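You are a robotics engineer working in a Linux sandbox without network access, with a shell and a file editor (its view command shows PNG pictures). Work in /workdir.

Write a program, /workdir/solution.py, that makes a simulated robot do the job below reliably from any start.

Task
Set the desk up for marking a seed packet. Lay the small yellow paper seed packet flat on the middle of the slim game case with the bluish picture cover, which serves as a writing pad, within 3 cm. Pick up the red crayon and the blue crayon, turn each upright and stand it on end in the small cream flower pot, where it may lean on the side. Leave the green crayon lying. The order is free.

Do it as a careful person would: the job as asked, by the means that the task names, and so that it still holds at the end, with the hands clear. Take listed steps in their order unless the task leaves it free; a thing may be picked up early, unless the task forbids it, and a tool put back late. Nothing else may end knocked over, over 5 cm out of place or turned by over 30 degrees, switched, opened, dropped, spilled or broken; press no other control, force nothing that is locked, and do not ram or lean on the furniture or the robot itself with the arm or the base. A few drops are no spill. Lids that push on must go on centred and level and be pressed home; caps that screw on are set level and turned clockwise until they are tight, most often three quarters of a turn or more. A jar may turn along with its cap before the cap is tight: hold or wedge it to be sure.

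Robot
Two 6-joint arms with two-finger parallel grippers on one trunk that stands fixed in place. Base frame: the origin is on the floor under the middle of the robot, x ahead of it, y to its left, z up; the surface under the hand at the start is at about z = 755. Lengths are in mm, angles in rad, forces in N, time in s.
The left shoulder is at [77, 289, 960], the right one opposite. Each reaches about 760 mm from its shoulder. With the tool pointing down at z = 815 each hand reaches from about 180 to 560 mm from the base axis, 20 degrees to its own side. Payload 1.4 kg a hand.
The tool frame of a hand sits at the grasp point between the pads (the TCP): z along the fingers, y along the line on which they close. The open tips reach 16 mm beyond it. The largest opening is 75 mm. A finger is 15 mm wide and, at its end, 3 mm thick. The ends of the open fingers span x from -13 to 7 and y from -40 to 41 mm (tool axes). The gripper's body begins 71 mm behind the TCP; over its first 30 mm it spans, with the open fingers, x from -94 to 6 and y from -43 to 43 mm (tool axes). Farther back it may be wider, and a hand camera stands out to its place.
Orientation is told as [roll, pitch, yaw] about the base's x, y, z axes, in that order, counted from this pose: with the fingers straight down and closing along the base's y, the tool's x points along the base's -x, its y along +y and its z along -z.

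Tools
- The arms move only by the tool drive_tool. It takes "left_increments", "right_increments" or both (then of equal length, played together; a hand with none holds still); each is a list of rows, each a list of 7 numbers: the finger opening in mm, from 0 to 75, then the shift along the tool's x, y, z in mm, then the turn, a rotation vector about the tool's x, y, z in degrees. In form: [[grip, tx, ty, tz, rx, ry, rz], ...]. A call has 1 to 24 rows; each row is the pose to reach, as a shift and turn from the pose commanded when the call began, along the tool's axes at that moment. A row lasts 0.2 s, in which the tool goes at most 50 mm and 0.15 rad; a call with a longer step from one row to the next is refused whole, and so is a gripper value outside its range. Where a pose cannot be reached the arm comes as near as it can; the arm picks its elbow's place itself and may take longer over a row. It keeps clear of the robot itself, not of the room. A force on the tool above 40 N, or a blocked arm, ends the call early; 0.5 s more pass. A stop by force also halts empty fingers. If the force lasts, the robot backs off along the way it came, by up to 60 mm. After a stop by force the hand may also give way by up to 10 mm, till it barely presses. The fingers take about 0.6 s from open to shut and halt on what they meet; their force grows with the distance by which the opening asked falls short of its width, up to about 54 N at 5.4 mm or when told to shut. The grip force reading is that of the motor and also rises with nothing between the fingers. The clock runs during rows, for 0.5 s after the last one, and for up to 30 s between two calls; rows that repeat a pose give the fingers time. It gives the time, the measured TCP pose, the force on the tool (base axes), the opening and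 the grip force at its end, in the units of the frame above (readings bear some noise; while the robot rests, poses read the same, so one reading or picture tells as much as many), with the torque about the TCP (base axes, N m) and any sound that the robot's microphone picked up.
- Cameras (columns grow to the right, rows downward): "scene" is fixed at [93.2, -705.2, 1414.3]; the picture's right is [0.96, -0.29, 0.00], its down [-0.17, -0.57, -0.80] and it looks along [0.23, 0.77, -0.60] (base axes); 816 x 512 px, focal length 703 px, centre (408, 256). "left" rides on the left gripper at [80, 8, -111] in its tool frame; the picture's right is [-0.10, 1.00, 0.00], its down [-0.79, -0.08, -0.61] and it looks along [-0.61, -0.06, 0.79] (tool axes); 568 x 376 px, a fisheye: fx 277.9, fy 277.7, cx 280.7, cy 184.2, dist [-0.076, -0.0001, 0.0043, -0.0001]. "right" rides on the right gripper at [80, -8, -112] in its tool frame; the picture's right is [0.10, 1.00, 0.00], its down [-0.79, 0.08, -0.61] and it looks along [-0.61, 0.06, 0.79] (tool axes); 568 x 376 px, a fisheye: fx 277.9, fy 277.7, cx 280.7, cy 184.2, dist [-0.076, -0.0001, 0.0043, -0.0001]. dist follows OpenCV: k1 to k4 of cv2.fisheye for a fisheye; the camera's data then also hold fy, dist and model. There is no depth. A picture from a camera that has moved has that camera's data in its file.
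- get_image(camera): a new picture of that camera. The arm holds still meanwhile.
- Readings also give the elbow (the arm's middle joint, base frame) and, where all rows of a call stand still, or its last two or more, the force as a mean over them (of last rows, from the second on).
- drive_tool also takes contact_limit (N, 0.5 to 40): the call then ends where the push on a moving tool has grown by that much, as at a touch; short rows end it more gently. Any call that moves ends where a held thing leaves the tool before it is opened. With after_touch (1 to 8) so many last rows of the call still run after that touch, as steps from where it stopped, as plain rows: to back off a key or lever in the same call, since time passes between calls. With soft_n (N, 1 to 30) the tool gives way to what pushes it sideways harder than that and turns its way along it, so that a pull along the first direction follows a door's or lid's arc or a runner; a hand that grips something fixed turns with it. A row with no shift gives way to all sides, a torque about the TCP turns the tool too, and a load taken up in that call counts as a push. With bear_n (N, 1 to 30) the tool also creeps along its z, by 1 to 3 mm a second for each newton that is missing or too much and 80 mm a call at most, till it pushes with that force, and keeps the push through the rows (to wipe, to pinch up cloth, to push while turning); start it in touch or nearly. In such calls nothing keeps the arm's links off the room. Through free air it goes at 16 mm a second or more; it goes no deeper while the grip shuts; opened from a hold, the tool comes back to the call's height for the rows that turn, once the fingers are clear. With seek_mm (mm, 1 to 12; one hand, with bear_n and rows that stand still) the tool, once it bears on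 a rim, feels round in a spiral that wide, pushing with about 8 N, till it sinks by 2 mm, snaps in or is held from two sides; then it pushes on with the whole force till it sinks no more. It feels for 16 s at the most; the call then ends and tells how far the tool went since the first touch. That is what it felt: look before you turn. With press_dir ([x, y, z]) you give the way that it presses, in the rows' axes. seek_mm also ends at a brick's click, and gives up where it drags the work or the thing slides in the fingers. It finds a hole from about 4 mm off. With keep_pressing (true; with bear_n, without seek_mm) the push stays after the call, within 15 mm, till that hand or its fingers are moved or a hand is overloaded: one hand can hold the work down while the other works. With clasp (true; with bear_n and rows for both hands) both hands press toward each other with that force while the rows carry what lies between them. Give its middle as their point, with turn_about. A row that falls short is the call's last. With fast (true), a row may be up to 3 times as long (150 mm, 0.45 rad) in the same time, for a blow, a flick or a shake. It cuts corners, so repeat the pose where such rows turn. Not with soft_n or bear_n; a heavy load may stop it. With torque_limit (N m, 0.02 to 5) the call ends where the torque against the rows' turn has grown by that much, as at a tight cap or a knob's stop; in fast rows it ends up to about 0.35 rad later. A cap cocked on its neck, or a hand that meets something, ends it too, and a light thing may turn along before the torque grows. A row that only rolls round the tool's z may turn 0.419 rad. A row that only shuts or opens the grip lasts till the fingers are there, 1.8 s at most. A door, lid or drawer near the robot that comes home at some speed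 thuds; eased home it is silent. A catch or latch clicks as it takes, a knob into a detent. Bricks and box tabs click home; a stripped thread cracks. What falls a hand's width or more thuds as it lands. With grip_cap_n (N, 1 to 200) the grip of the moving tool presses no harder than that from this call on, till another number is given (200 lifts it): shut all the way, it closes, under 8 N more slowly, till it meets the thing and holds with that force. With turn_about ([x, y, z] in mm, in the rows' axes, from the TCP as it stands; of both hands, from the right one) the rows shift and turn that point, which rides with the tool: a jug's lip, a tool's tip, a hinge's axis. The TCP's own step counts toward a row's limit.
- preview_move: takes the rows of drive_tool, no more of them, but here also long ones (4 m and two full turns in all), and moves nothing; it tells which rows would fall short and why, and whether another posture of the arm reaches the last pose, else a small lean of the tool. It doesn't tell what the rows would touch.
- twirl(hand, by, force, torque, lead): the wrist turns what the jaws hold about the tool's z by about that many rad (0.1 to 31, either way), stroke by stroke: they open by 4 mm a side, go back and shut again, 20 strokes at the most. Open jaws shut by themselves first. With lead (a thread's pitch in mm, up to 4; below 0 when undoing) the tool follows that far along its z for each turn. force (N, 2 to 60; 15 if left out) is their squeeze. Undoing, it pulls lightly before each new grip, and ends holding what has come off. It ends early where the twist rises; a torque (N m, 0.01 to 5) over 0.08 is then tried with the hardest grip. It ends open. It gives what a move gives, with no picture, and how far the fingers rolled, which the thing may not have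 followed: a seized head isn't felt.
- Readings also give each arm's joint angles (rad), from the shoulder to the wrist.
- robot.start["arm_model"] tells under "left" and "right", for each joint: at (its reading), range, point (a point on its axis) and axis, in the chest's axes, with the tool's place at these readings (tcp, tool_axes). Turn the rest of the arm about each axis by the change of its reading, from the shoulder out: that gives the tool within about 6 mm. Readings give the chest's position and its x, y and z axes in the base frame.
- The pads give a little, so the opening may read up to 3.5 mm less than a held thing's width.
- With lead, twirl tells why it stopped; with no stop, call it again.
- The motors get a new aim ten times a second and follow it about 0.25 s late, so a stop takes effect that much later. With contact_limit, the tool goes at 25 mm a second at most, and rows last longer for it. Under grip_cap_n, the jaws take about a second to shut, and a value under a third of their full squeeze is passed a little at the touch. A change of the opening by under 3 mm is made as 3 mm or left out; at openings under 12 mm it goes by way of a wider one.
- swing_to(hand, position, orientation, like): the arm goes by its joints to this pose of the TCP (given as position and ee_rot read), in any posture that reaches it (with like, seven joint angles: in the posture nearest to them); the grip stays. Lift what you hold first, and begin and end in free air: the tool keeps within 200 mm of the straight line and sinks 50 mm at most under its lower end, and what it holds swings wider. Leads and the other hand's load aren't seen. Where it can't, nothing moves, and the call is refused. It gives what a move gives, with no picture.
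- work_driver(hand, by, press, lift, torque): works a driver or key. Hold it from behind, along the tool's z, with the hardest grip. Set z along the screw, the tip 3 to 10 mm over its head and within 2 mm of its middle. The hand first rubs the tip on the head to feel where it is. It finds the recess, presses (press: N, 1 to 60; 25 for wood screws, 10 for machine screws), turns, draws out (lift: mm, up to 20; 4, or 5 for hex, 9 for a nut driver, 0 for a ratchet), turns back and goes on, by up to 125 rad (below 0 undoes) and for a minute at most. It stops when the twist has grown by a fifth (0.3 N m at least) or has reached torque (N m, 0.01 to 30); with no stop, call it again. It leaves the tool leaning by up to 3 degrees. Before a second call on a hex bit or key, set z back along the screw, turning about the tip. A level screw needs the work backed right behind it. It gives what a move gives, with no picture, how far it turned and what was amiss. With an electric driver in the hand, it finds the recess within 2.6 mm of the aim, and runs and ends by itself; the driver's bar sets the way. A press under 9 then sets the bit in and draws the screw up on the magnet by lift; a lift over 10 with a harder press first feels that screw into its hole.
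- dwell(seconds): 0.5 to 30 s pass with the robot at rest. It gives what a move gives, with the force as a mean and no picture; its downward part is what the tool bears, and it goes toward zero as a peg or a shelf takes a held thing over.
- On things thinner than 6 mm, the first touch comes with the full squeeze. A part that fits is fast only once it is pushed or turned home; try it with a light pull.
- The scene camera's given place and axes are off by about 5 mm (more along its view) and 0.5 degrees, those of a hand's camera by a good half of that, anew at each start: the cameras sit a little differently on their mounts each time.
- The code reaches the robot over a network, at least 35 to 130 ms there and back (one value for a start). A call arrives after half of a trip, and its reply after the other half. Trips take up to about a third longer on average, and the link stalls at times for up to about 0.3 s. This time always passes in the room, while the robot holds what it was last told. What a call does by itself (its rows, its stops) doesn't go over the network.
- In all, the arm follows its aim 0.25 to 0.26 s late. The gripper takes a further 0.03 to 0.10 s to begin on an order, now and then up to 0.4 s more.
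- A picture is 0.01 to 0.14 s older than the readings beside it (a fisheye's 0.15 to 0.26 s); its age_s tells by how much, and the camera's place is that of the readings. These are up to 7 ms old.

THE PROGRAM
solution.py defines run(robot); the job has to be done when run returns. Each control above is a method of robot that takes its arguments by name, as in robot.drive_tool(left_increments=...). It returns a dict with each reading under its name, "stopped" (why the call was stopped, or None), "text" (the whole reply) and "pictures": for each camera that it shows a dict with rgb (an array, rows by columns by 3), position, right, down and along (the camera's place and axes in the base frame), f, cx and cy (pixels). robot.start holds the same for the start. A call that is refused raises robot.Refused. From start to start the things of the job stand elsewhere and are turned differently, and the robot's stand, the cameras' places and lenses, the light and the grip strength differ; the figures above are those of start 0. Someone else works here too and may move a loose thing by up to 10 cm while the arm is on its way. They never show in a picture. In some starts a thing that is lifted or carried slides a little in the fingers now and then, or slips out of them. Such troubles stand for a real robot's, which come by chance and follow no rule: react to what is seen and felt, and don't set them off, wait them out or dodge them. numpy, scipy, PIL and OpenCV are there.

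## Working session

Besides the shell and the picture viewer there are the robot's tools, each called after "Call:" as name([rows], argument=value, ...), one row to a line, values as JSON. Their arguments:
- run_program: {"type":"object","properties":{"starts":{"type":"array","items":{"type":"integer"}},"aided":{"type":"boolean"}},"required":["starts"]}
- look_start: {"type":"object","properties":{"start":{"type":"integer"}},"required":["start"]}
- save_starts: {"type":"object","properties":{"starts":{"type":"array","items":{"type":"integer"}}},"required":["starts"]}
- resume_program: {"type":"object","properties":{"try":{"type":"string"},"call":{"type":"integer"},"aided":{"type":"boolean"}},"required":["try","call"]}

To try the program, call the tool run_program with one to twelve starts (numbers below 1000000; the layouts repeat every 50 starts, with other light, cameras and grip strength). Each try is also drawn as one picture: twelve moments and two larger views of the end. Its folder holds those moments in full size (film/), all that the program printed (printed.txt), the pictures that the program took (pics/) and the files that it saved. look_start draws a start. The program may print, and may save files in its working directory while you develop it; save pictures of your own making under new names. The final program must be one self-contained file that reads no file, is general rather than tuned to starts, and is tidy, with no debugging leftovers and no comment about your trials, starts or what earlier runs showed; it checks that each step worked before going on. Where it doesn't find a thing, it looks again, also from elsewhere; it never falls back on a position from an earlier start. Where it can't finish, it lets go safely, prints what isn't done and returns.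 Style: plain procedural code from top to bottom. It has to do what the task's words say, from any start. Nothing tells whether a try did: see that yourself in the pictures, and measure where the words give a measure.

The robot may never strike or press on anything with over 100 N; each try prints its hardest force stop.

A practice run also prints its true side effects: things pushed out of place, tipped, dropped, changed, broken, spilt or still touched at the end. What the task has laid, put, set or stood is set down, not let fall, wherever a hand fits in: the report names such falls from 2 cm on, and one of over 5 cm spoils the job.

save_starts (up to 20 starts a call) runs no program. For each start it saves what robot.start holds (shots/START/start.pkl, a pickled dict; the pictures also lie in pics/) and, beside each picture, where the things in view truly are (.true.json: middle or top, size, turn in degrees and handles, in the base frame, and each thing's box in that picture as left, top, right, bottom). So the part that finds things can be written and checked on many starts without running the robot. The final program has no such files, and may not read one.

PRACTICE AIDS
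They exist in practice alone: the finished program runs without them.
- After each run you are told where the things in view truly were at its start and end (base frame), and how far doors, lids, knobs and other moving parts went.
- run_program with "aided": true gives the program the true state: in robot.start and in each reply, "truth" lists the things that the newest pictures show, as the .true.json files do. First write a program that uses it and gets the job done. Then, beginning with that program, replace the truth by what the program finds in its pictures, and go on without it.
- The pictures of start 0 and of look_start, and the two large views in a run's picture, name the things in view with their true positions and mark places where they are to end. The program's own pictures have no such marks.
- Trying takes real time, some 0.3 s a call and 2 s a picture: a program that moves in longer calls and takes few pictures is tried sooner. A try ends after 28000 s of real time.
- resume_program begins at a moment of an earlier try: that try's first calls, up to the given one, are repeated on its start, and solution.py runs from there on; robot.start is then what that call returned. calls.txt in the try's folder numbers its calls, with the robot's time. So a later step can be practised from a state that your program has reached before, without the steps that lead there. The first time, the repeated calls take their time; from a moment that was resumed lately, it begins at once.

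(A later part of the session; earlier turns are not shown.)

```bash
cd /workdir && wc -l src/*.py dev/hook.py && cat src/a_base.py
```

```text
  304 src/a_base.py
  278 src/b_see.py
  183 src/c_plan.py
  117 src/d_move.py
  194 src/e_task.py
   53 dev/hook.py
 1129 total
"""Stands the red and the blue crayon in the flower pot and lays the seed packet on the game case.

The arms' readings are off by centimetres and degrees, so every picture updates one estimate that
holds both the errors of the arms and cameras and the places of the things. Poses are 4 x 4 matrices
in the base frame; most functions also take stacks of them.
"""
import cv2
import numpy as np
from scipy import ndimage
from scipy.spatial.transform import Rotation

X, Y, Z = np.eye(3)
DOWN = np.diag([-1.0, 1.0, -1.0])
SIDES = {"left": 1, "right": -1}
JOINTS = [0, 1, 3, 4, 5, 6]
DESK = 755.0
POT_FLOOR = 4.0

# Length, width and height. A thing's frame is at its middle; a crayon's x points to its tip.
SIZES = {"red": (75, 9, 9), "blue": (75, 9, 9), "green": (75, 9, 9),
         "packet": (70, 45, 5), "case": (188, 134, 14), "pot": (83, 83, 64)}
CRAYONS = ("red", "blue", "green")

# The parts of the estimate and how far each may be off at first. An arm has joint offsets that last,
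# joint offsets that fade as it moves, a shift of its base, and a turn and shift of its camera.
ARM_DOUBT = [0.02, 0.02, 0.03, 0.05, 0.05, 0.05] + [0.004, 0.005, 0.007, 0.012, 0.012, 0.012] + [7] * 3 \
    + [0.006] * 3 + [2] * 3
THING_DOUBT = [100, 100, 1]
DOUBTS = {"left": ARM_DOUBT, "right": ARM_DOUBT, "scene": [0.008] * 3 + [4, 4, 8],
          **{name: THING_DOUBT for name in SIZES}}
DOUBT = np.concatenate(list(DOUBTS.values()))
PART = dict(zip(DOUBTS, np.split(np.arange(len(DOUBT)), np.cumsum([len(d) for d in DOUBTS.values()]))))

# The map of what stands on the desk: its corner, cell size, cell counts and the heights told apart.
MAP_CORNER, MAP_CELL, MAP_SHAPE = np.array([120.0, -560.0]), 4.0, (190, 280)
MAP_LEVELS = (0, 5, 9, 14, 24, 36, 50, 64, 90)

PLATE_FRONT, PLATE_TOP = 162.0, 868.0
OPENING = {"red": 22, "blue": 22, "packet": 58}
SQUEEZE = {"red": 22, "blue": 22, "packet": 7}
HOVER = 45.0
POT_HOVER = 90.0


# ---------------------------------------------------------------- geometry

def unit(vectors):
    return vectors / (np.linalg.norm(vectors, axis=-1, keepdims=True) + 1e-12)


def grid(*values):
    """All combinations of the values, one a row."""
    return np.stack(np.meshgrid(*values, indexing="ij"), -1).reshape(-1, len(values)).astype(float)


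def turn(axis, angle):
    cross = np.cross(np.eye(3), unit(np.asarray(axis, float)))
    angle = np.asarray(angle)[..., None, None]
    return np.eye(3) + np.sin(angle) * cross + (1 - np.cos(angle)) * cross @ cross


def pose(rotation=np.eye(3), place=(0, 0, 0)):
    result = np.zeros(np.broadcast_shapes(np.shape(rotation)[:-2], np.shape(place)[:-1]) + (4, 4))
    result[..., :3, :3], result[..., :3, 3], result[..., 3, 3] = rotation, place, 1
    return result


def twist(values):
    """The pose given by a rotation vector and a shift."""
    return pose(Rotation.from_rotvec(values[..., :3]).as_matrix(), values[..., 3:])


def shifted(poses, shift):
    return pose(poses[..., :3, :3], poses[..., :3, 3] + shift)


def apply(poses, points):
    return points @ np.swapaxes(poses[..., :3, :3], -1, -2) + poses[..., None, :3, 3]


def step_between(first, second):
    """The shift and the rotation vector from one pose to another, in the axes of the first."""
    step = np.linalg.inv(first) @ second
    return step[..., :3, 3], Rotation.from_matrix(step[..., :3, :3]).as_rotvec()


def tool_axes(heading, tilt, lean=0.0):
    """The hand's camera looks along the heading; a positive tilt points the fingers that way too."""
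    return turn(Z, heading) @ turn(X, lean) @ turn(Y, -tilt) @ DOWN


def corners(name):
    """Points whose convex hull is the thing."""
    if name in CRAYONS:
        return np.vstack([turn(X, np.arange(12) * np.pi / 6) @ [x, radius, 0]
                          for x, radius in ((-37.5, 4.2), (34.5, 4.2), (49.5, 1.3))])
    if name == "pot":
        return np.vstack([turn(Z, np.arange(32) * np.pi / 16) @ [radius, 0, z]
                          for z, radius in ((-32, 30), (31.5, 41.9))])
    return grid([-0.5, 0.5], [-0.5, 0.5], [-0.5, 0.5]) * SIZES[name]


def finger_points(opening, sign):
    """Points on one finger, in the tool's axes."""
    sections = ((16, -5, 3), (0, -18, 6), (-20, -35, 12), (-40, -54, 18), (-56, -94, 24), (-71, -94, 26))
    return np.array([[x, sign * (opening / 2 + out), z] for z, back, thickness in sections
                     for x in np.linspace(back, 7, 4) for out in (0, thickness)])


def hand_points(opening):
    """Points on the fingers, the gripper's body, the wrist, the camera and its strut."""
    return np.vstack([finger_points(opening, 1)[1::2], finger_points(opening, -1)[1::2],
                      grid([-94, -60, -27, 6], [-43, -14, 14, 43], [-71, -101]), grid([-75, -13], [-31, 31], [-130, -160, -190]),
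                      grid([76, 108], [-20, 20], [-107, -141]), grid([20, 50], [-12, 12], [-118])])


# ---------------------------------------------------------------- the arms

def arm_model(start, side):
    model = start["arm_model"][side]
    chest = pose(np.transpose(start["chest axes"]), start["chest position"])
    return {"at": np.array(model["at"])[JOINTS], "range": np.array(model["range"])[JOINTS],
            "points": apply(chest, np.array(model["point"])[JOINTS]),
            "axes": np.array(model["axis"])[JOINTS] @ chest[:3, :3].T,
            "tool": chest @ pose(np.transpose(model["tool_axes"]), model["tcp"])}


def link_poses(arm, joints):
    """How each link has moved from where the arm's model has it."""
    links = [np.eye(4)]
    for index, (point, axis) in enumerate(zip(arm["points"], arm["axes"])):
        rotation = turn(axis, joints[..., index] - arm["at"][index])
        links.append(links[-1] @ pose(rotation, point - rotation @ point))
    return links[1:]


def forward(arm, joints):
    return link_poses(arm, joints)[-1] @ arm["tool"]


def inverse(arm, tools):
    """The joint angles for these tool poses, and how far the elbow is from being stretched."""
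    links = link_poses(arm, np.array([0, 0, np.pi / 2, np.pi / 2, np.pi / 2, 0]))
    base, shoulder, elbow, wrist, knuckle, _ = [apply(l, p[None])[0] for l, p in zip(links, arm["points"])]
    axes = [link[:3, :3] @ axis for link, axis in zip(links, arm["axes"])]
    upper, fore = np.linalg.norm(elbow - shoulder), np.linalg.norm(wrist - elbow)
    drop = wrist[2] - knuckle[2]
    hub = apply(tools @ np.linalg.inv(links[-1] @ arm["tool"]), (wrist - drop * Z)[None])[..., 0, :] - base
    azimuth = np.arctan2(hub[..., 1], hub[..., 0])
    local = turn(Z, -azimuth) @ tools[..., :3, :3]
    pitch, swing = np.arctan2(local[..., 0, 2], -local[..., 2, 2]), np.arcsin(local[..., 1, 2].clip(-1, 1))
    out = np.hypot(hub[..., 0], hub[..., 1]) - (shoulder - base)[0] - drop * np.sin(pitch)
    up = hub[..., 2] - (shoulder - base)[2] + drop * np.cos(pitch)
    bend = np.arccos(((out ** 2 + up ** 2 - upper ** 2 - fore ** 2) / (2 * upper * fore)).clip(-1, 1))
    second = np.arctan2(out, up) - np.arctan2(fore * np.sin(bend), upper + fore * np.cos(bend))
    third = bend + np.arctan2((wrist - elbow)[2], (wrist - elbow)[0])
    roll = turn(X, -swing) @ turn(Y, pitch) @ local @ DOWN
    return np.stack([azimuth * axes[0][2], second, third, np.pi - pitch - second - third,
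                     np.pi / 2 + swing * axes[4][0],
                     np.arctan2(roll[..., 1, 0], roll[..., 0, 0]) * axes[5][2]], -1), bend


def true_tool(world, side, joints=None, state=None):
    """Where the tool truly is when the joints read so."""
    joints = world["joints"][side] if joints is None else joints
    errors = (world["state"] if state is None else state)[..., PART[side]]
    return shifted(forward(world["arms"][side], joints + errors[..., :6] + errors[..., 6:12]), errors[..., 12:15])


def reach(world, side, tools):
    """The joint readings that truly bring the tool there, and the room left to their limits in rad."""
    arm, errors = world["arms"][side], world["state"][PART[side]]
    joints, bend = inverse(arm, shifted(tools, -errors[12:15]))
    joints = joints - errors[:6] - errors[6:12]
    low, high = arm["range"].T
    room = np.minimum(np.minimum(joints - low, high - joints).min(-1), (bend - 0.3) / 2)
    return joints.clip(low + 0.02, high - 0.02), room


# ---------------------------------------------------------------- the estimate

def given_camera(picture):
    return pose(np.transpose([picture["right"], picture["down"], picture["along"]]), picture["position"])


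def note_readings(world, reply):
    for side in SIDES:
        world["joints"][side] = np.array(reply[side + "_joint angles"])[JOINTS]
        world["opening"][side] = reply[side + "_opening"]


def new_world(start):
    """All that is known about the robot and the desk."""
    world = {"arms": {side: arm_model(start, side) for side in SIDES}, "joints": {}, "opening": {},
             "grip": {side: start[side + "_opening"] for side in SIDES},
             "state": np.zeros(len(DOUBT)), "spread": np.diag(DOUBT ** 2),
             "found": set(), "tip_votes": dict.fromkeys(CRAYONS, 0.0), "held": None, "in_hand": None,
             "potted": {}, "failed": [], "tones": {},
             "heights": np.full(MAP_SHAPE, float(MAP_LEVELS[-1]))}
    note_readings(world, start)
    world["last_look"] = dict(world["joints"])
    world["mounts"] = {camera: given_camera(picture) for camera, picture in start["pictures"].items()}
    for side in SIDES:
        tool = pose(Rotation.from_euler("xyz", start[side + "_ee_rot"]).as_matrix() @ DOWN, start[side + "_position"])
        world["mounts"][side] = np.linalg.inv(tool) @ world["mounts"][side]
    return world


def camera_pose(world, camera, state=None):
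    state = world["state"] if state is None else state
    mount = world["mounts"][camera] @ twist(state[..., PART[camera][-6:]])
    return mount if camera == "scene" else true_tool(world, camera, state=state) @ mount


def floor_under(world, name, place):
    """The height of what a thing lies on at this place: the case or the desk."""
    if name in ("case", "pot") or "case" not in world["found"]:
        return DESK
    x, y, yaw = world["state"][PART["case"]]
    inside = np.abs(turn(Z, -yaw)[:2, :2] @ (place[:2] - [x, y])) < np.divide(SIZES["case"][:2], 2)
    return DESK + SIZES["case"][2] * inside.all()


def lying(name, places, floor=DESK):
    """The poses of a thing that lies at these (x, y, yaw)."""
    return pose(turn(Z, places[..., 2]), places * [1, 1, 0] + (floor + SIZES[name][2] / 2) * Z)


def thing_pose(world, name):
    place = world["state"][PART[name]]
    return lying(name, place, floor_under(world, name, place))


def forget(state, spread, name, place):
    """Starts a thing's part of the estimate anew at about this (x, y, yaw)."""
    part = PART[name]
    state[part], spread[part], spread[:, part] = place, 0, 0
    spread[part, part] = DOUBT[part] ** 2


def fade_errors(world, side):
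    """The farther an arm has moved since its last picture, the less of its passing errors remains."""
    for name in SIZES:
        world["spread"][PART[name], PART[name]] += [0.2, 0.2, 1e-5]
    part = PART[side][6:12]
    kept = np.exp(-0.1 - np.linalg.norm(world["joints"][side] - world["last_look"][side]))
    world["last_look"][side] = world["joints"][side]
    world["state"][part] *= kept
    world["spread"][part] *= kept
    world["spread"][:, part] *= kept
    world["spread"][part, part] += (1 - kept ** 2) * DOUBT[part] ** 2


def edge_misfits(world, camera, sightings, states):
    """For each state, how far the sighted things' outlines lie from the edges seen, in units of noise."""
    to_camera = np.linalg.inv(camera_pose(world, camera, states))
    misfits = []
    for name, seen in sightings.items():
        things = lying(name, states[:, PART[name]], floor_under(world, name, seen["place"]))
        off = (unit(apply(to_camera @ things, seen["points"])) * seen["normals"]).sum(-1)
        misfits.append(off - 0.7 * off.mean(-1, keepdims=True))
    return np.hstack(misfits)


def fuse(world, camera, sightings, moved):
    """An iterated Kalman update in which the moved things start anew: its cost, state and spread."""
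    before, spread = world["state"].copy(), world["spread"].copy()
    if not sightings:
        return 0.0, before, spread
    for name in moved & set(sightings):
        forget(before, spread, name, sightings[name]["place"])
    prior, state, steps = np.linalg.inv(spread), before, DOUBT * 1e-4
    for _ in range(5):
        misfits = edge_misfits(world, camera, sightings, state + np.vstack([0 * steps, np.diag(steps)]))
        slopes = (misfits[1:] - misfits[0]) / steps[:, None]
        spread = np.linalg.inv(prior + slopes @ slopes.T)
        cost = misfits[0] @ misfits[0] + (state - before) @ prior @ (state - before)
        state = state - spread @ (prior @ (state - before) + slopes @ misfits[0])
    return cost - sum(seen["noise"] for seen in sightings.values()), state, spread


def update_estimate(world, camera, sightings):
    """Takes the sightings in. One that doesn't fit is a moved thing or is dropped. Returns the names used."""
    used = {name: seen for name, seen in sightings.items() if seen["sure"] or name in world["found"]}
    new = set(used) - world["found"]
    cost, state, spread = fuse(world, camera, used, new)
    while cost > 25:
        options = [(20, used, new | {name}) for name in used if used[name]["sure"] and name not in new]
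        options += [(40 if used[name]["sure"] and name not in new else 20,
                     {other: used[other] for other in used if other != name}, new) for name in used]
        results = [fuse(world, camera, *option[1:]) for option in options]
        best = np.argmin([option[0] + result[0] for option, result in zip(options, results)])
        if options[best][0] + results[best][0] > cost:
            break
        (_, used, new), (cost, state, spread) = options[best], results[best]
    for name in set(used) & set(CRAYONS):
        votes = used[name]["tip_vote"] + (0 if name in new else world["tip_votes"][name])
        state[PART[name][2]] += np.pi * (votes < 0)
        world["tip_votes"][name] = min(abs(votes), 20)
    world["state"], world["spread"] = state, (spread + spread.T) / 2
    world["found"] |= set(used)
    world['dev']=(cost,new)
    return set(used)
```

```bash
cd /workdir && cat src/b_see.py
```

```text
# ---------------------------------------------------------------- seeing

def bent(picture, angle):
    """The distance from the picture's centre, in focal lengths, of a ray at this angle to the axis."""
    if "dist" not in picture:
        return np.tan(np.minimum(angle, 1.5))
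    return angle * np.polyval([*picture["dist"][::-1], 1], angle ** 2)


def to_pixels(picture, points):
    """Projects points given in the camera's axes."""
    angle = np.arctan2(np.hypot(points[..., 0], points[..., 1]), points[..., 2]).clip(0, 1.5)
    flat = unit(points[..., :2]) * bent(picture, angle)[..., None]
    return flat * [picture["f"], picture.get("fy", picture["f"])] + [picture["cx"], picture["cy"]]


def to_rays(picture, pixels):
    flat = (pixels - [picture["cx"], picture["cy"]]) / [picture["f"], picture.get("fy", picture["f"])]
    angles = np.linspace(0, 1.5, 600)
    angle = np.interp(np.linalg.norm(flat, axis=-1), bent(picture, angles), angles)[..., None]
    return np.concatenate([unit(flat) * np.sin(angle), np.cos(angle)], -1)


def on_plane(view, pixels, height):
    """Where the pixels' rays meet the level plane at this height."""
    rays, eye = to_rays(view["picture"], pixels) @ view["pose"][:3, :3].T, view["pose"][:3, 3]
    return eye + rays * ((height - eye[2]) / np.minimum(rays[:, 2:], -1e-3))


def sample(image, pixels, order=0):
    return ndimage.map_coordinates(image, [pixels[..., 1], pixels[..., 0]], order=order)


def grown(mask, pixels):
    disc = cv2.getStructuringElement(cv2.MORPH_ELLIPSE, (2 * pixels + 1, 2 * pixels + 1))
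    return cv2.dilate(mask.astype(np.uint8), disc) > 0


def opened(mask, pixels):
    return grown(~grown(~mask, pixels), pixels)


def hidden_by_hand(world, camera, picture):
    """The pixels that show the camera's own gripper or lie outside the lens's circle."""
    mask = np.full(picture["rgb"].shape[:2], camera != "scene", np.uint8)
    if camera != "scene":
        cv2.circle(mask, (round(picture["cx"]), round(picture["cy"])), round(picture["f"]), 0, -1)
        opening = world["opening"][camera]
        body = grid([-94, 6], [-60, -30, 0, 30, 60], [-60, -101])
        for part in (finger_points(opening, 1), finger_points(opening, -1), body):
            pixels = to_pixels(picture, apply(np.linalg.inv(world["mounts"][camera]), part))
            cv2.fillConvexPoly(mask, cv2.convexHull(pixels.astype(np.int32)), 1)
    return grown(mask, 3)


def make_view(world, camera, picture):
    """Sorts the pixels by their colour relative to the desk's wood, which cancels light and colour cast."""
    rgb = cv2.GaussianBlur(picture["rgb"].astype(np.float32), (0, 0), 0.8) + 4
    view = {"picture": picture, "pose": camera_pose(world, camera), "hidden": hidden_by_hand(world, camera, picture)}
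    redness, yellowness = np.log(rgb[..., 0] / rgb[..., 1]), np.log(rgb[..., 1] / rgb[..., 2])
    light = np.log(rgb.sum(-1))
    brown = (np.abs(redness - 0.3) < 0.17) & (np.abs(yellowness - 0.45) < 0.22) & (rgb[..., 0] > 80)
    spots = grid(np.arange(0, brown.shape[1], 4), np.arange(0, brown.shape[0], 4))
    spots = spots[sample(brown, spots) & (np.abs(on_plane(view, spots, DESK)[:, :2] - [470, 0]) < [260, 450]).all(1)]
    if len(spots) > 300:
        world["tones"][camera] = [np.median(sample(channel, spots)) for channel in (redness, yellowness, light)]
    tones = world["tones"].get(camera, (0.28, 0.42, 5.8))
    a, b, light = redness - tones[0], yellowness - tones[1], light - tones[2]
    view["tint"] = (rgb[..., 0] * np.exp(-tones[0]) - rgb[..., 1], rgb[..., 2] * np.exp(tones[1]) - rgb[..., 1])
    view["colour"] = np.moveaxis(rgb, -1, 0)
    wood = (np.hypot(a, 0.8 * b) < 0.14) & (light > -0.95)
    masks = {"wood": wood,
             "red": (a > 0.25) & (b < 0.15),
             "blue": (b < -0.6) & (a + 0.8 * b < -0.9),
             "bluish": (b < -0.45) & (b < 1.1 * a),
             "green": (a < -0.3) & (b > -0.18),
             "packet": opened(~wood & (b - 1.5 * a > 0.22) & (a > -0.3) & (a < 0.03) & (light > -0.15), 1),
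             "case": opened((a + 0.5 * b < -0.58) & (b < -0.35) & (light > -0.6) & (light < 0.4), 2),
             "pot": opened(~wood & (np.abs(b - 1.25 * a) < 0.1) & (a + b > -0.62) & (a < 0) & (light > -0.7), 1),
             "white": (a + b < -0.55) & (light > 0.35)}
    view["masks"] = {name: mask & ~view["hidden"] for name, mask in masks.items()}
    return view


def edge_points(view, mask, ground, channels):
    """The mask's border against the ground, refined to the colour step: rays and outward normals."""
    contours = cv2.findContours(mask.astype(np.uint8), cv2.RETR_EXTERNAL, cv2.CHAIN_APPROX_NONE)[0]
    pixels = np.vstack([c[:, 0] for c in contours]).astype(float)
    along = np.vstack([np.roll(c[:, 0], -3, 0) - np.roll(c[:, 0], 3, 0) for c in contours])
    outward = unit(along[:, ::-1] * [-1.0, 1.0])
    steps = np.arange(-3.5, 3.6, 0.5)
    across = pixels[:, None] + outward[:, None] * steps[:, None]
    tint = np.stack([sample(channel, across, 1) for channel in channels], -1)
    contrast = unit(tint[:, 3:7].mean(1) - tint[:, -1])
    fall = (-np.diff(tint, axis=1) * contrast[:, None]).sum(-1).clip(0) ** 2 + 1e-9
    pixels += outward * (fall @ (steps[:-1] + 0.25) / fall.sum(1))[:, None]
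    good = sample(ground, pixels + 3.5 * outward) & ~sample(view["hidden"], pixels - outward)
    rays = to_rays(view["picture"], pixels[good])
    return rays, unit(to_rays(view["picture"], pixels[good] + outward[good]) - rays)


def match_outline(points, rays, outward):
    """Pairs each edge ray with the like-facing side of the points' outline, all in the camera's axes.

    Returns the points and normals on the outline, the rays' angles off it, and its length as an angle.
    """
    middle = unit(points.mean(0))
    right = unit(np.cross(Y, middle))
    flat = points @ np.transpose([right, np.cross(middle, right)]) / np.maximum(points @ middle, 1)[:, None]
    first = points[cv2.convexHull((1000 * flat).astype(np.float32), returnPoints=False).ravel()]
    second = np.roll(first, -1, 0)
    normals = unit(np.cross(second, first))
    beyond = rays @ normals.T
    facing = np.where(outward @ normals.T > 0.7, beyond, -1)
    side, off = facing.argmax(1), facing.max(1)
    off = np.where(beyond.max(1) > np.abs(off), beyond.max(1), off)
    share = (np.cross(rays, first[side]) * normals[side]).sum(1) \
        / ((np.cross(rays, first[side] - second[side]) * normals[side]).sum(1) + 1e-9)
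    nearest = first[side] + share.clip(0, 1)[:, None] * (second - first)[side]
    return nearest, normals[side], off, np.linalg.norm(unit(first) - unit(second), axis=1).sum()


def fit_outline(view, name, edges, guess, slack):
    """Turns and shifts the guessed pose, within the slack, until the thing's outline lies on the edges."""
    rays, outward = edges
    focal, shape = view["picture"]["f"], corners(name)
    start = np.linalg.inv(view["pose"]) @ guess
    change = np.zeros(6)
    for scale in (16, 10, 6, 4, 2.5, 1.5, 1.2, 1.2):
        thing = start @ twist(change)
        points, normals, off, length = match_outline(apply(thing, shape), rays, outward)
        own_points = apply(np.linalg.inv(thing), points)
        own_normals = normals @ thing[:3, :3] * focal / np.linalg.norm(points, axis=1, keepdims=True)
        slopes = np.hstack([np.cross(own_points, own_normals), own_normals])
        weights = 0.3 / (1 + (off * focal / scale) ** 2) ** 2 / scale
        change += np.linalg.solve(slopes.T * weights @ slopes + np.diag(slack ** -2.0),
                                  slopes.T @ (weights * off * focal) - change / slack ** 2)
    good = np.abs(off * focal) < 1.8
    count = max(good.sum(), 1)
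    weight = focal / (1.6 if name == "case" else 0.8) * np.sqrt(min(1, 16 / count))
    result = view["pose"] @ thing
    return {"pose": result, "place": np.array([*result[:2, 3], np.arctan2(result[1, 0], result[0, 0])]),
            "cover": good.sum() / (length * focal * 0.9), "share": good.mean(),
            "strain": np.linalg.norm(change / slack), "error": np.minimum((off * focal) ** 2, 4).sum(),
            "points": own_points[good], "noise": ((off[good] * weight) ** 2).sum(),
            "normals": unit(normals - rays * (normals * rays).sum(1, keepdims=True))[good] * weight}


def blobs(mask, smallest):
    count, labels, stats, _ = cv2.connectedComponentsWithStats(mask.astype(np.uint8))
    largest = sorted(range(1, count), key=lambda index: -stats[index, cv2.CC_STAT_AREA])[:8]
    return [labels == index for index in largest if stats[index, cv2.CC_STAT_AREA] >= smallest]


def blob_pixels(blob):
    return np.argwhere(blob)[:, ::-1].astype(float)


def blob_edges(view, name, blob):
    """The edges of a patch of colour. The case is taken with its sides and all of its cover."""
    masks = view["masks"]
    if name == "case":
        near = cv2.distanceTransform((~blob).astype(np.uint8), cv2.DIST_L2, 3) < 1.2 * np.sqrt(blob.sum())
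        whole = opened(~masks["wood"] & ~view["hidden"], 2) & near | blob
        return edge_points(view, whole, masks["wood"], view["colour"])
    if name == "blue":
        blob = blob | grown(blob, 3) & masks["bluish"]
    ground = masks["wood"] if name == "pot" else masks["wood"] | masks["case"] | masks["white"]
    return edge_points(view, blob, ground, view["tint"])


def sight(world, view, name):
    """The best fit of a lying thing to a patch of its colour, or None."""
    length, width, height = SIZES[name]
    known = world["state"][PART[name]]
    slack = np.array([0.05, 0.05, 0.4, 30, 30, 14])
    mask = view["masks"][name]
    fits = []
    for blob in blobs(mask if name in CRAYONS else ~grown(~grown(mask, 3), 3), 12 if name in CRAYONS else 80):
        spots = on_plane(view, blob_pixels(blob), DESK + height / 2)[:, :2]
        middle, extent, angle = cv2.minAreaRect(spots.astype(np.float32))
        if not (120 < middle[0] < 850 and abs(middle[1]) < 560 and 0.3 * length < max(extent) < 1.6 * length + 2 * height):
            continue
        edges = blob_edges(view, name, blob)
        if len(edges[0]) < 20:
            continue
        yaw = np.radians(angle) + np.pi / 2 * (extent[1] > extent[0])
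        guesses = [[*middle, yaw]] + [[*middle, yaw + np.pi / 2]] * (name == "case")
        if name in world["found"] and np.linalg.norm(middle - known[:2]) < length:
            guesses.append(known)
        for guess in np.array(guesses):
            guess[2] += np.pi * np.round((known[2] - guess[2]) / np.pi)
            guessed = lying(name, guess, floor_under(world, name, guess))
            fit = fit_outline(view, name, edges, guessed, slack)
            if name in CRAYONS:
                reverse = fit_outline(view, name, edges, guessed @ pose(turn(Z, np.pi)), slack)
                fit["tip_vote"] = reverse["error"] - fit["error"]
            fits.append(fit)
    fits = [fit for fit in fits if fit["cover"] > 0.3 and fit["strain"] < 4.5 and (fit["share"] > 0.6 or name == "case")]
    if not fits:
        return None
    best = max(fits, key=lambda fit: fit["cover"] - 0.02 * fit["strain"])
    best["sure"] = best["cover"] > (0.6 if name in ("case", "pot") else 0.75)
    return best


def map_places():
    return grid(*[np.arange(count) for count in MAP_SHAPE]) * MAP_CELL + MAP_CORNER


def footprint(world, name, margin):
    """The map's cells under a thing."""
    x, y, yaw = world["state"][PART[name]]
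    local = np.abs((map_places() - [x, y]) @ turn(Z, yaw)[:2, :2])
    if name == "pot":
        local = np.linalg.norm(local, axis=1, keepdims=True)
    return (local < np.divide(SIZES[name][:2], 2) + margin).all(1).reshape(MAP_SHAPE)


def carve(world, view):
    """Lowers the map wherever the camera sees bare wood through a point."""
    bare = ~grown(~view["masks"]["wood"], 2)
    places, heights = map_places(), world["heights"].reshape(-1)
    to_camera = np.linalg.inv(camera_pose(world, view["camera"]))
    for level in MAP_LEVELS[:-1]:
        cells = np.flatnonzero(heights > level)
        points = np.c_[places[cells], np.full(len(cells), DESK + level)]
        heights[cells[sample(bare, to_pixels(view["picture"], apply(to_camera, points)))]] = level


def study(world, camera, picture):
    """Takes in one picture. Returns its view, with the names of the things that it showed."""
    if camera != "scene":
        fade_errors(world, camera)
    view = make_view(world, camera, picture)
    sightings = {name: sight(world, view, name) for name in SIZES if name != world["held"] and name not in world["potted"]}
    view["sightings"] = sightings
    view["seen"] = update_estimate(world, camera, {name: seen for name, seen in sightings.items() if seen})
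    view["camera"], view["pose"] = camera, camera_pose(world, camera)
    if len(view["seen"]) > 1:
        carve(world, view)
    for name in view["seen"]:
        world["heights"][footprint(world, name, 14)] = 0
    return view


def measure_in_hand(world, view):
    """Finds how the held thing sits in the fingers now."""
    name, tool = world["held"], true_tool(world, view["camera"])
    guess = tool @ world["in_hand"]
    slack = np.array([0.03, 0.12, 0.03, 8, 2, 3.5])
    outline = to_pixels(view["picture"], apply(np.linalg.inv(view["pose"]) @ guess, corners(name)))
    expected = cv2.fillConvexPoly(np.zeros(view["hidden"].shape, np.uint8), cv2.convexHull(outline.astype(np.int32)), 1)
    patch = view["masks"][name] & grown(expected, 25)
    view["in_hand"] = None
    if patch.sum() < 100:
        return
    edges = edge_points(view, ~grown(~grown(patch, 2), 2), ~view["hidden"] & ~patch, view["tint"])
    if len(edges[0]) < 30:
        return
    fit = fit_outline(view, name, edges, guess, slack)
    view["in_hand"] = fit
    if fit["cover"] > 0.25 and fit["share"] > 0.6 and fit["strain"] < 5:
        world["in_hand"] = np.linalg.inv(tool) @ fit["pose"]


def crayon_in_pot(world, view, name):
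    """Toward which side the crayon leans if it shows through the pot's mouth, else None."""
    middle = thing_pose(world, "pot")[:2, 3]
    for blob in blobs(view["masks"][name], 25):
        spots = on_plane(view, blob_pixels(blob), DESK + SIZES["pot"][2])[:, :2] - middle
        radii = np.linalg.norm(spots, axis=1)
        if (radii < 36).sum() >= 25:
            x, y = spots[radii > np.percentile(radii, 80)].mean(0)
            return np.arctan2(y, x)
    return None
```

```bash
cd /workdir && cat src/c_plan.py src/d_move.py
```

```text
# ---------------------------------------------------------------- planning

def distance_field(world, without=()):
    """The distance to the nearest thing on the desk, by height over the desk and map cell."""
    heights = world["heights"].copy()
    for name in world["found"] - {world["held"], *without, *world["potted"]}:
        top = floor_under(world, name, world["state"][PART[name]]) - DESK + SIZES[name][2]
        heights[footprint(world, name, 1.5)] = top + 22 * bool(name == "pot" and world["potted"])
    levels = np.arange(0, 140, MAP_CELL)[:, None, None]
    field = np.full((len(levels), *MAP_SHAPE), 100, np.float32)
    for top in np.unique(heights[heights > 0]):
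        beside = MAP_CELL * cv2.distanceTransform((heights < top).astype(np.uint8), cv2.DIST_L2, 5)
        field = np.minimum(field, np.hypot(beside, np.maximum(levels - top, 0).astype(np.float32)))
    return field


def gap_to_things(field, points):
    cells = np.round((points - [*MAP_CORNER, DESK]) / MAP_CELL).astype(int).clip(0, [*np.subtract(MAP_SHAPE, 1), len(field) - 1])
    return field[cells[..., 2], cells[..., 0], cells[..., 1]]


def gap_to_robot(points):
    """The distance to the plate that the arms stand on and to the arms' own columns."""
    front, above = points[..., 0] - PLATE_FRONT, points[..., 2] - PLATE_TOP
    plate = np.where((front > 0) & (above > 0), np.hypot(front, above), np.maximum(front, above))
    return np.minimum(plate, np.hypot(points[..., 0] - 70, np.abs(points[..., 1]) - 300) - 70)


def shortfall(value, ample):
    return np.maximum(1 - value / ample, 0) ** 2


def pose_costs(world, side, tools, opening, field, rise):
    """How awkward each tool pose is, with the way up from it; infinite where it can't be taken."""
    flat = tools.reshape(-1, 4, 4)
    joints, room = reach(world, side, flat)
    room[room > 0.05] = np.minimum(room[room > 0.05], reach(world, side, shifted(flat[room > 0.05], rise * Z))[1] + 0.03)
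    able = (room > 0.05) & (flat[:, 1, 3] * SIDES[side] > -280)
    hand = hand_points(opening)
    points = apply(flat[able], hand)
    as_read = apply(forward(world["arms"][side], joints[able]), hand)
    gap = np.minimum(np.minimum(gap_to_robot(points), gap_to_robot(as_read)).min(1),
                     points[:, hand[:, 2] < -50, 2].min(1) - DESK)
    costs = np.full(len(flat), np.inf)
    costs[able] = np.where(gap > 0, 2 * shortfall(room[able], 0.3) + 3 * shortfall(gap, 22)
                           + 6 * shortfall(gap_to_things(field, points).min(1), 14), np.inf)
    for failed_side, failed in world["failed"]:
        alike = (np.abs(flat - failed)[:, :3] < [0.1, 0.1, 0.1, 25]).all((1, 2))
        costs += 1.5 * alike * (failed_side == side)
    return costs.reshape(tools.shape[:-2])


def grasp_options(name):
    """Tool poses in a lying thing's frame, fingertips down on what it lies on, and their drawbacks.

    A crayon is best taken near its tip with the fingers tilted toward its foot, so that the wrist
    can stand it up. The packet is best taken across its middle.
    """
    if name == "packet":
        options = grid([0, 180], np.arange(-25, 46, 5), [0], [0, -14, 14])
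        costs = (options[:, 1] / 45) ** 2 + np.abs(options[:, 3]) / 14
    else:
        options = grid([0, 180], [-28, -24, -20, -15, -10, 0, 15, 30], [0, -5, 5, -10, 10, -15, 15, -20, 20], [22, 0, -22])
        costs = (options[:, 2] / 11) ** 2
    heading, tilt, lean = np.radians(options[:, :3].T)
    axes = tool_axes(heading, tilt, lean)
    pad = np.outer(1 + 6 * (tilt / 0.4).clip(-1, 1), X) + 16 * Z
    tools = pose(axes, np.outer(options[:, 3], X) - (axes @ pad[..., None])[..., 0])
    lowest = apply(tools, hand_points(OPENING[name]))[..., 2].min(1)
    return shifted(tools, np.outer(-SIZES[name][2] / 2 - lowest, Z)), costs


def goal_options(world, name):
    """The poses in which a thing may be let go at its goal, and their drawbacks."""
    if name == "packet":
        yaw, pitch = np.radians(grid(np.arange(0, 360, 15), [0, -8, 8, -16, 16]).T)
        height = (SIZES["case"][2] + SIZES[name][2]) / 2 + SIZES[name][0] / 2 * np.abs(np.sin(pitch))
        return pose(turn(Z, yaw) @ turn(Y, pitch), thing_pose(world, "case")[:3, 3] + np.outer(height, Z)), 7 * np.abs(pitch)
    toward, lean, roll = np.radians(grid(np.arange(0, 360, 15), [18, 24, 30], [0, -18, 18]).T)
    axes = turn(Z, toward) @ turn(Y, lean - np.pi / 2) @ turn(X, roll)
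    foot = thing_pose(world, "pot")[:3, 3] + (POT_FLOOR - SIZES["pot"][2] / 2) * Z \
        + (turn(Z, toward) @ X) * (24.5 - 59.5 * np.sin(lean))[:, None] + np.outer(4.5 * np.sin(lean), Z)
    costs = 3 * (lean - lean.min()) + np.abs(roll)
    for taken in world["potted"].values():
        costs += 4 * shortfall(np.arccos(np.cos(toward - taken)), 1.3)
    return pose(axes, foot + axes[..., 0] * SIZES[name][0] / 2), costs


def goal_costs(world, side, name, grasps):
    """For each grasp and goal pose, the cost of putting the thing there, and the tool's pose."""
    goals, drawbacks = goal_options(world, name)
    tools = goals @ grasps[:, None]
    if name == "packet":
        return pose_costs(world, side, tools, OPENING[name], distance_field(world, ("case", name)), HOVER) + drawbacks, tools
    costs = np.full(tools.shape[:2], np.inf)
    by_the_tip = (grasps[:, 0, 0] < 0) & (grasps[:, 0, 2] < -0.05) & (apply(grasps, 16 * Z[None])[:, 0, 0] > 8)
    costs[by_the_tip] = pose_costs(world, side, tools[by_the_tip], OPENING[name], distance_field(world, ("pot", name)), POT_HOVER)
    return costs + drawbacks + 3 * shortfall(-tools[..., 2, 2] - 0.35, 0.35), tools


def onward_costs(world, name, things):
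    """For each arm, lying pose and grasp, the cost of taking the thing from there straight to its goal."""
    grasps, drawbacks = grasp_options(name)
    field = distance_field(world, (name,))
    costs = np.full((len(SIDES), len(things), len(grasps)), np.inf)
    for index, side in enumerate(SIDES):
        ending = drawbacks + goal_costs(world, side, name, grasps)[0].min(1)
        useful = np.flatnonzero(np.isfinite(ending) & ((len(things) == 1) | (drawbacks < 1)))
        costs[index][:, useful] = ending[useful] + pose_costs(world, side, things[:, None] @ grasps[useful], OPENING[name], field, HOVER)
    return costs


def handy_spots(world, name):
    """Free places among the things from which this one could be taken to its goal, and at what cost."""
    places = grid(np.arange(280, 500, 35), np.arange(-210, 250, 35))
    desk = np.vstack([apply(thing_pose(world, other), corners(other)) for other in world["found"]])[:, :2]
    hull = cv2.convexHull(desk.astype(np.float32))
    inside = np.array([cv2.pointPolygonTest(hull, tuple(place), True) > -15 for place in places])
    free = gap_to_things(distance_field(world, (name,)), np.c_[places, np.full(len(places), DESK)]) > 58
    choice = grid(np.flatnonzero(inside & free), np.radians(np.arange(0, 360, 30)))
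    spots = lying(name, np.c_[places[choice[:, 0].astype(int)], choice[:, 1]])
    costs = onward_costs(world, name, spots).min((0, 2))
    costs = np.minimum(costs, 12) + np.linalg.norm(spots[:, :2, 3] - world["state"][PART[name]][:2], axis=1) / 400
    return spots, costs


def spot_costs(world, side, name, grasps, spots):
    """For each grasp and spot, the cost of laying the thing down there, and the tool's pose."""
    tools = spots[0] @ grasps[:, None]
    return pose_costs(world, side, tools, OPENING[name], distance_field(world, (name,)), HOVER) + spots[1], tools


def plan_pick(world, name):
    """The arm, the grasp and whether it leads straight to the goal rather than to a handier spot; or None."""
    thing = thing_pose(world, name)
    grasps, drawbacks = grasp_options(name)
    direct = onward_costs(world, name, thing[None])[:, 0]
    detour = np.full(direct.shape, np.inf)
    if direct.min() > 2:
        spots, field = handy_spots(world, name), distance_field(world, (name,))
        for index, side in enumerate(SIDES):
            picks = drawbacks + pose_costs(world, side, thing @ grasps, OPENING[name], field, HOVER)
            best = np.argsort(picks)[:24]
            detour[index, best] = 2 + picks[best] + spot_costs(world, side, name, grasps[best], spots)[0].min(1, initial=np.inf)
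    costs = np.minimum(direct, detour)
    side, grasp = np.unravel_index(costs.argmin(), costs.shape)
    world["dev_plan"] = (direct.min(), detour.min())
    if np.isinf(costs[side, grasp]):
        return None
    return list(SIDES)[side], grasps[grasp], direct[side, grasp] <= detour[side, grasp]


def plan_view(world, side, point, near, tilts=(-20, -5, 10, 25, 40)):
    """The joints, close to the given ones, at which the hand's camera has the point in clear view; or None."""
    heading, tilt, distance = grid(np.radians(np.arange(-160, 161, 20)), np.radians(tilts), [270, 330]).T
    axes = tool_axes(heading, tilt)
    in_view = world["mounts"][side][:3, 3] + np.outer(distance, turn(Y, -0.3) @ Z)
    tools = pose(axes, point - (axes @ in_view[..., None])[..., 0])
    joints = reach(world, side, tools)[0]
    costs = pose_costs(world, side, tools, world["grip"][side], distance_field(world), 10) \
        + np.linalg.norm(joints - near, axis=1) + distance / 300 + 8 * shortfall(tools[:, 2, 3] - DESK, 140)
    return joints[costs.argmin()] if np.isfinite(costs.min()) else None


def plan_way(world, side, end):
    """Joint angles to pass on the way to these: as low an arch as keeps the hand and its load clear."""
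    start = world["joints"][side]
    ends = true_tool(world, side, np.array([start, end]))
    points = hand_points(max(world["grip"][side], world["opening"][side]) if world["held"] is None else world["opening"][side])
    if world["held"]:
        points = np.vstack([points, apply(world["in_hand"], corners(world["held"]))])
    field, ways = distance_field(world), []
    for height in range(780, 1021, 30):
        raised = shifted(ends, np.outer(np.maximum(height - ends[:, 2, 3], 0), Z))
        way = np.vstack([start, np.where(ends[:, 2:3, 3] < height, reach(world, side, raised)[0], [start, end]), end])
        tools = true_tool(world, side, np.concatenate(np.linspace(way[:-1], way[1:], 24, axis=1)))
        swept = apply(tools, points)
        gaps = np.minimum(np.minimum(gap_to_robot(swept), gap_to_things(field, swept)), swept[..., 2] - DESK).min(1)
        steps = np.linalg.norm(np.diff(swept, axis=0), axis=2).max(1)
        ways.append((steps @ (1 + 60 * shortfall(gaps[1:], 36)), way[1:]))
    return min(ways, key=lambda way: way[0])[1]


# ---------------------------------------------------------------- moving and looking

def drive(robot, world, side, way, pace=36.0, rest=0, **limits):
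    """Moves an arm through these joint angles, by at most pace mm a row. Returns why it stopped, or None.

    The rows count from where the arm is read to be, so a further call takes up what this one leaves.
    """
    arm = world["arms"][side]
    way = np.vstack([world["joints"][side], way])
    tools = forward(arm, np.concatenate(np.linspace(way[:-1], way[1:], 80, axis=1)))
    shifts, turns = step_between(tools[:-1], tools[1:])
    progress = np.r_[0, np.cumsum(np.maximum(np.linalg.norm(shifts, axis=1) / pace, np.linalg.norm(turns, axis=1) / 0.11))]
    marks = np.linspace(0, progress[-1], int(progress[-1]) + 2)[1:]
    here, tools = tools[0], tools[np.r_[np.searchsorted(progress, marks), [-1] * rest].astype(int)]
    for first in range(0, len(tools), 24):
        shifts, turns = step_between(here, tools[first:first + 24])
        rows = np.c_[np.full(len(shifts), world["grip"][side]), shifts, np.degrees(turns)]
        reply = robot.drive_tool(**{side + "_increments": rows.tolist()}, **limits)
        note_readings(world, reply)
        if reply["stopped"]:
            return reply["stopped"]
        here = tools[first + len(rows) - 1]
    return None


def move(robot, world, side, tool, pace=12.0, **limits):
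    """A short, straight move to a true pose of the tool."""
    return drive(robot, world, side, reach(world, side, tool)[0], pace, **limits)


def travel(robot, world, side, joints):
    """A long move over the things on the desk. Tells whether the arm got there."""
    for _ in range(2):
        stopped = drive(robot, world, side, plan_way(world, side, joints), rest=1)
        shift, rotation = step_between(true_tool(world, side), true_tool(world, side, joints))
        if not stopped and np.linalg.norm(shift) < 22 and np.linalg.norm(rotation) < 0.12:
            return True
        if stopped and world["held"] and not holding(world, side):
            break
    return False


def set_grip(robot, world, side, opening, squeeze=200):
    world["grip"][side] = opening
    note_readings(world, robot.drive_tool(**{side + "_increments": [[opening] + [0] * 6] * 2}, grip_cap_n=squeeze))


def holding(world, side):
    width = SIZES[world["held"]][1]
    return width - 5.5 < world["opening"][side] < width + 4


def park(robot, world, side):
    """Puts an arm out of the other's way, where its camera overlooks the desk."""
    sign = SIDES[side]
    joints = reach(world, side, pose(tool_axes(-0.7 * sign, 0.1), [300, 340 * sign, 990]))[0]
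    if np.abs(joints - world["joints"][side]).max() > 0.15:
        travel(robot, world, side, joints)


def make_room(robot, world, side):
    park(robot, world, "left" if side == "right" else "right")


def look(robot, world, camera):
    return study(world, camera, robot.get_image(camera=camera)["pictures"][camera])


def look_at(robot, world, side, point, near=None, **options):
    """Takes a picture of a point from a clear view; None if the arm can't get one."""
    joints = plan_view(world, side, point, world["joints"][side] if near is None else near, **options)
    if joints is None:
        return None
    make_room(robot, world, side)
    travel(robot, world, side, joints)
    return look(robot, world, side)


def find(robot, world, name, sides=tuple(SIDES)):
    """Looks for a thing, first where it was and then all over the desk. Tells whether it was seen."""
    if name in look(robot, world, "scene")["seen"]:
        return True
    points = [[x, y, DESK] for y in (0, -220, 200) for x in (420, 260, 600)]
    if name in world["found"]:
        points = [thing_pose(world, name)[:3, 3]] * 2 + points
    for count, point in enumerate(points):
        side = sides[count % len(sides)] if abs(point[1]) < 150 or len(sides) == 1 else ("left" if point[1] > 0 else "right")
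        view = look_at(robot, world, side, point, tilts=(-20, -5, 10) if count % 2 else (10, 25, 40))
        if view and name in view["seen"]:
            return True
    for side in sides:
        park(robot, world, side)
    return name in look(robot, world, "scene")["seen"]


def approach(robot, world, side, tool, heights):
    """Comes down over a pose in steps, each of which takes up the error that the last one left."""
    for height in heights:
        if move(robot, world, side, shifted(tool, height * Z)):
            return False
    return True


def touch_down(robot, world, side, tool):
    """Lowers the tool through this pose until it rests on something. Returns how far above the pose that is."""
    for _ in range(3):
        stopped = move(robot, world, side, shifted(tool, -7 * Z), pace=2.5, contact_limit=6)
        above = true_tool(world, side)[2, 3] - tool[2, 3]
        if not stopped or above < 2:
            break
    return above


def rise(robot, world, side, height):
    return move(robot, world, side, shifted(true_tool(world, side), height * Z), pace=14.0, rest=1)
```

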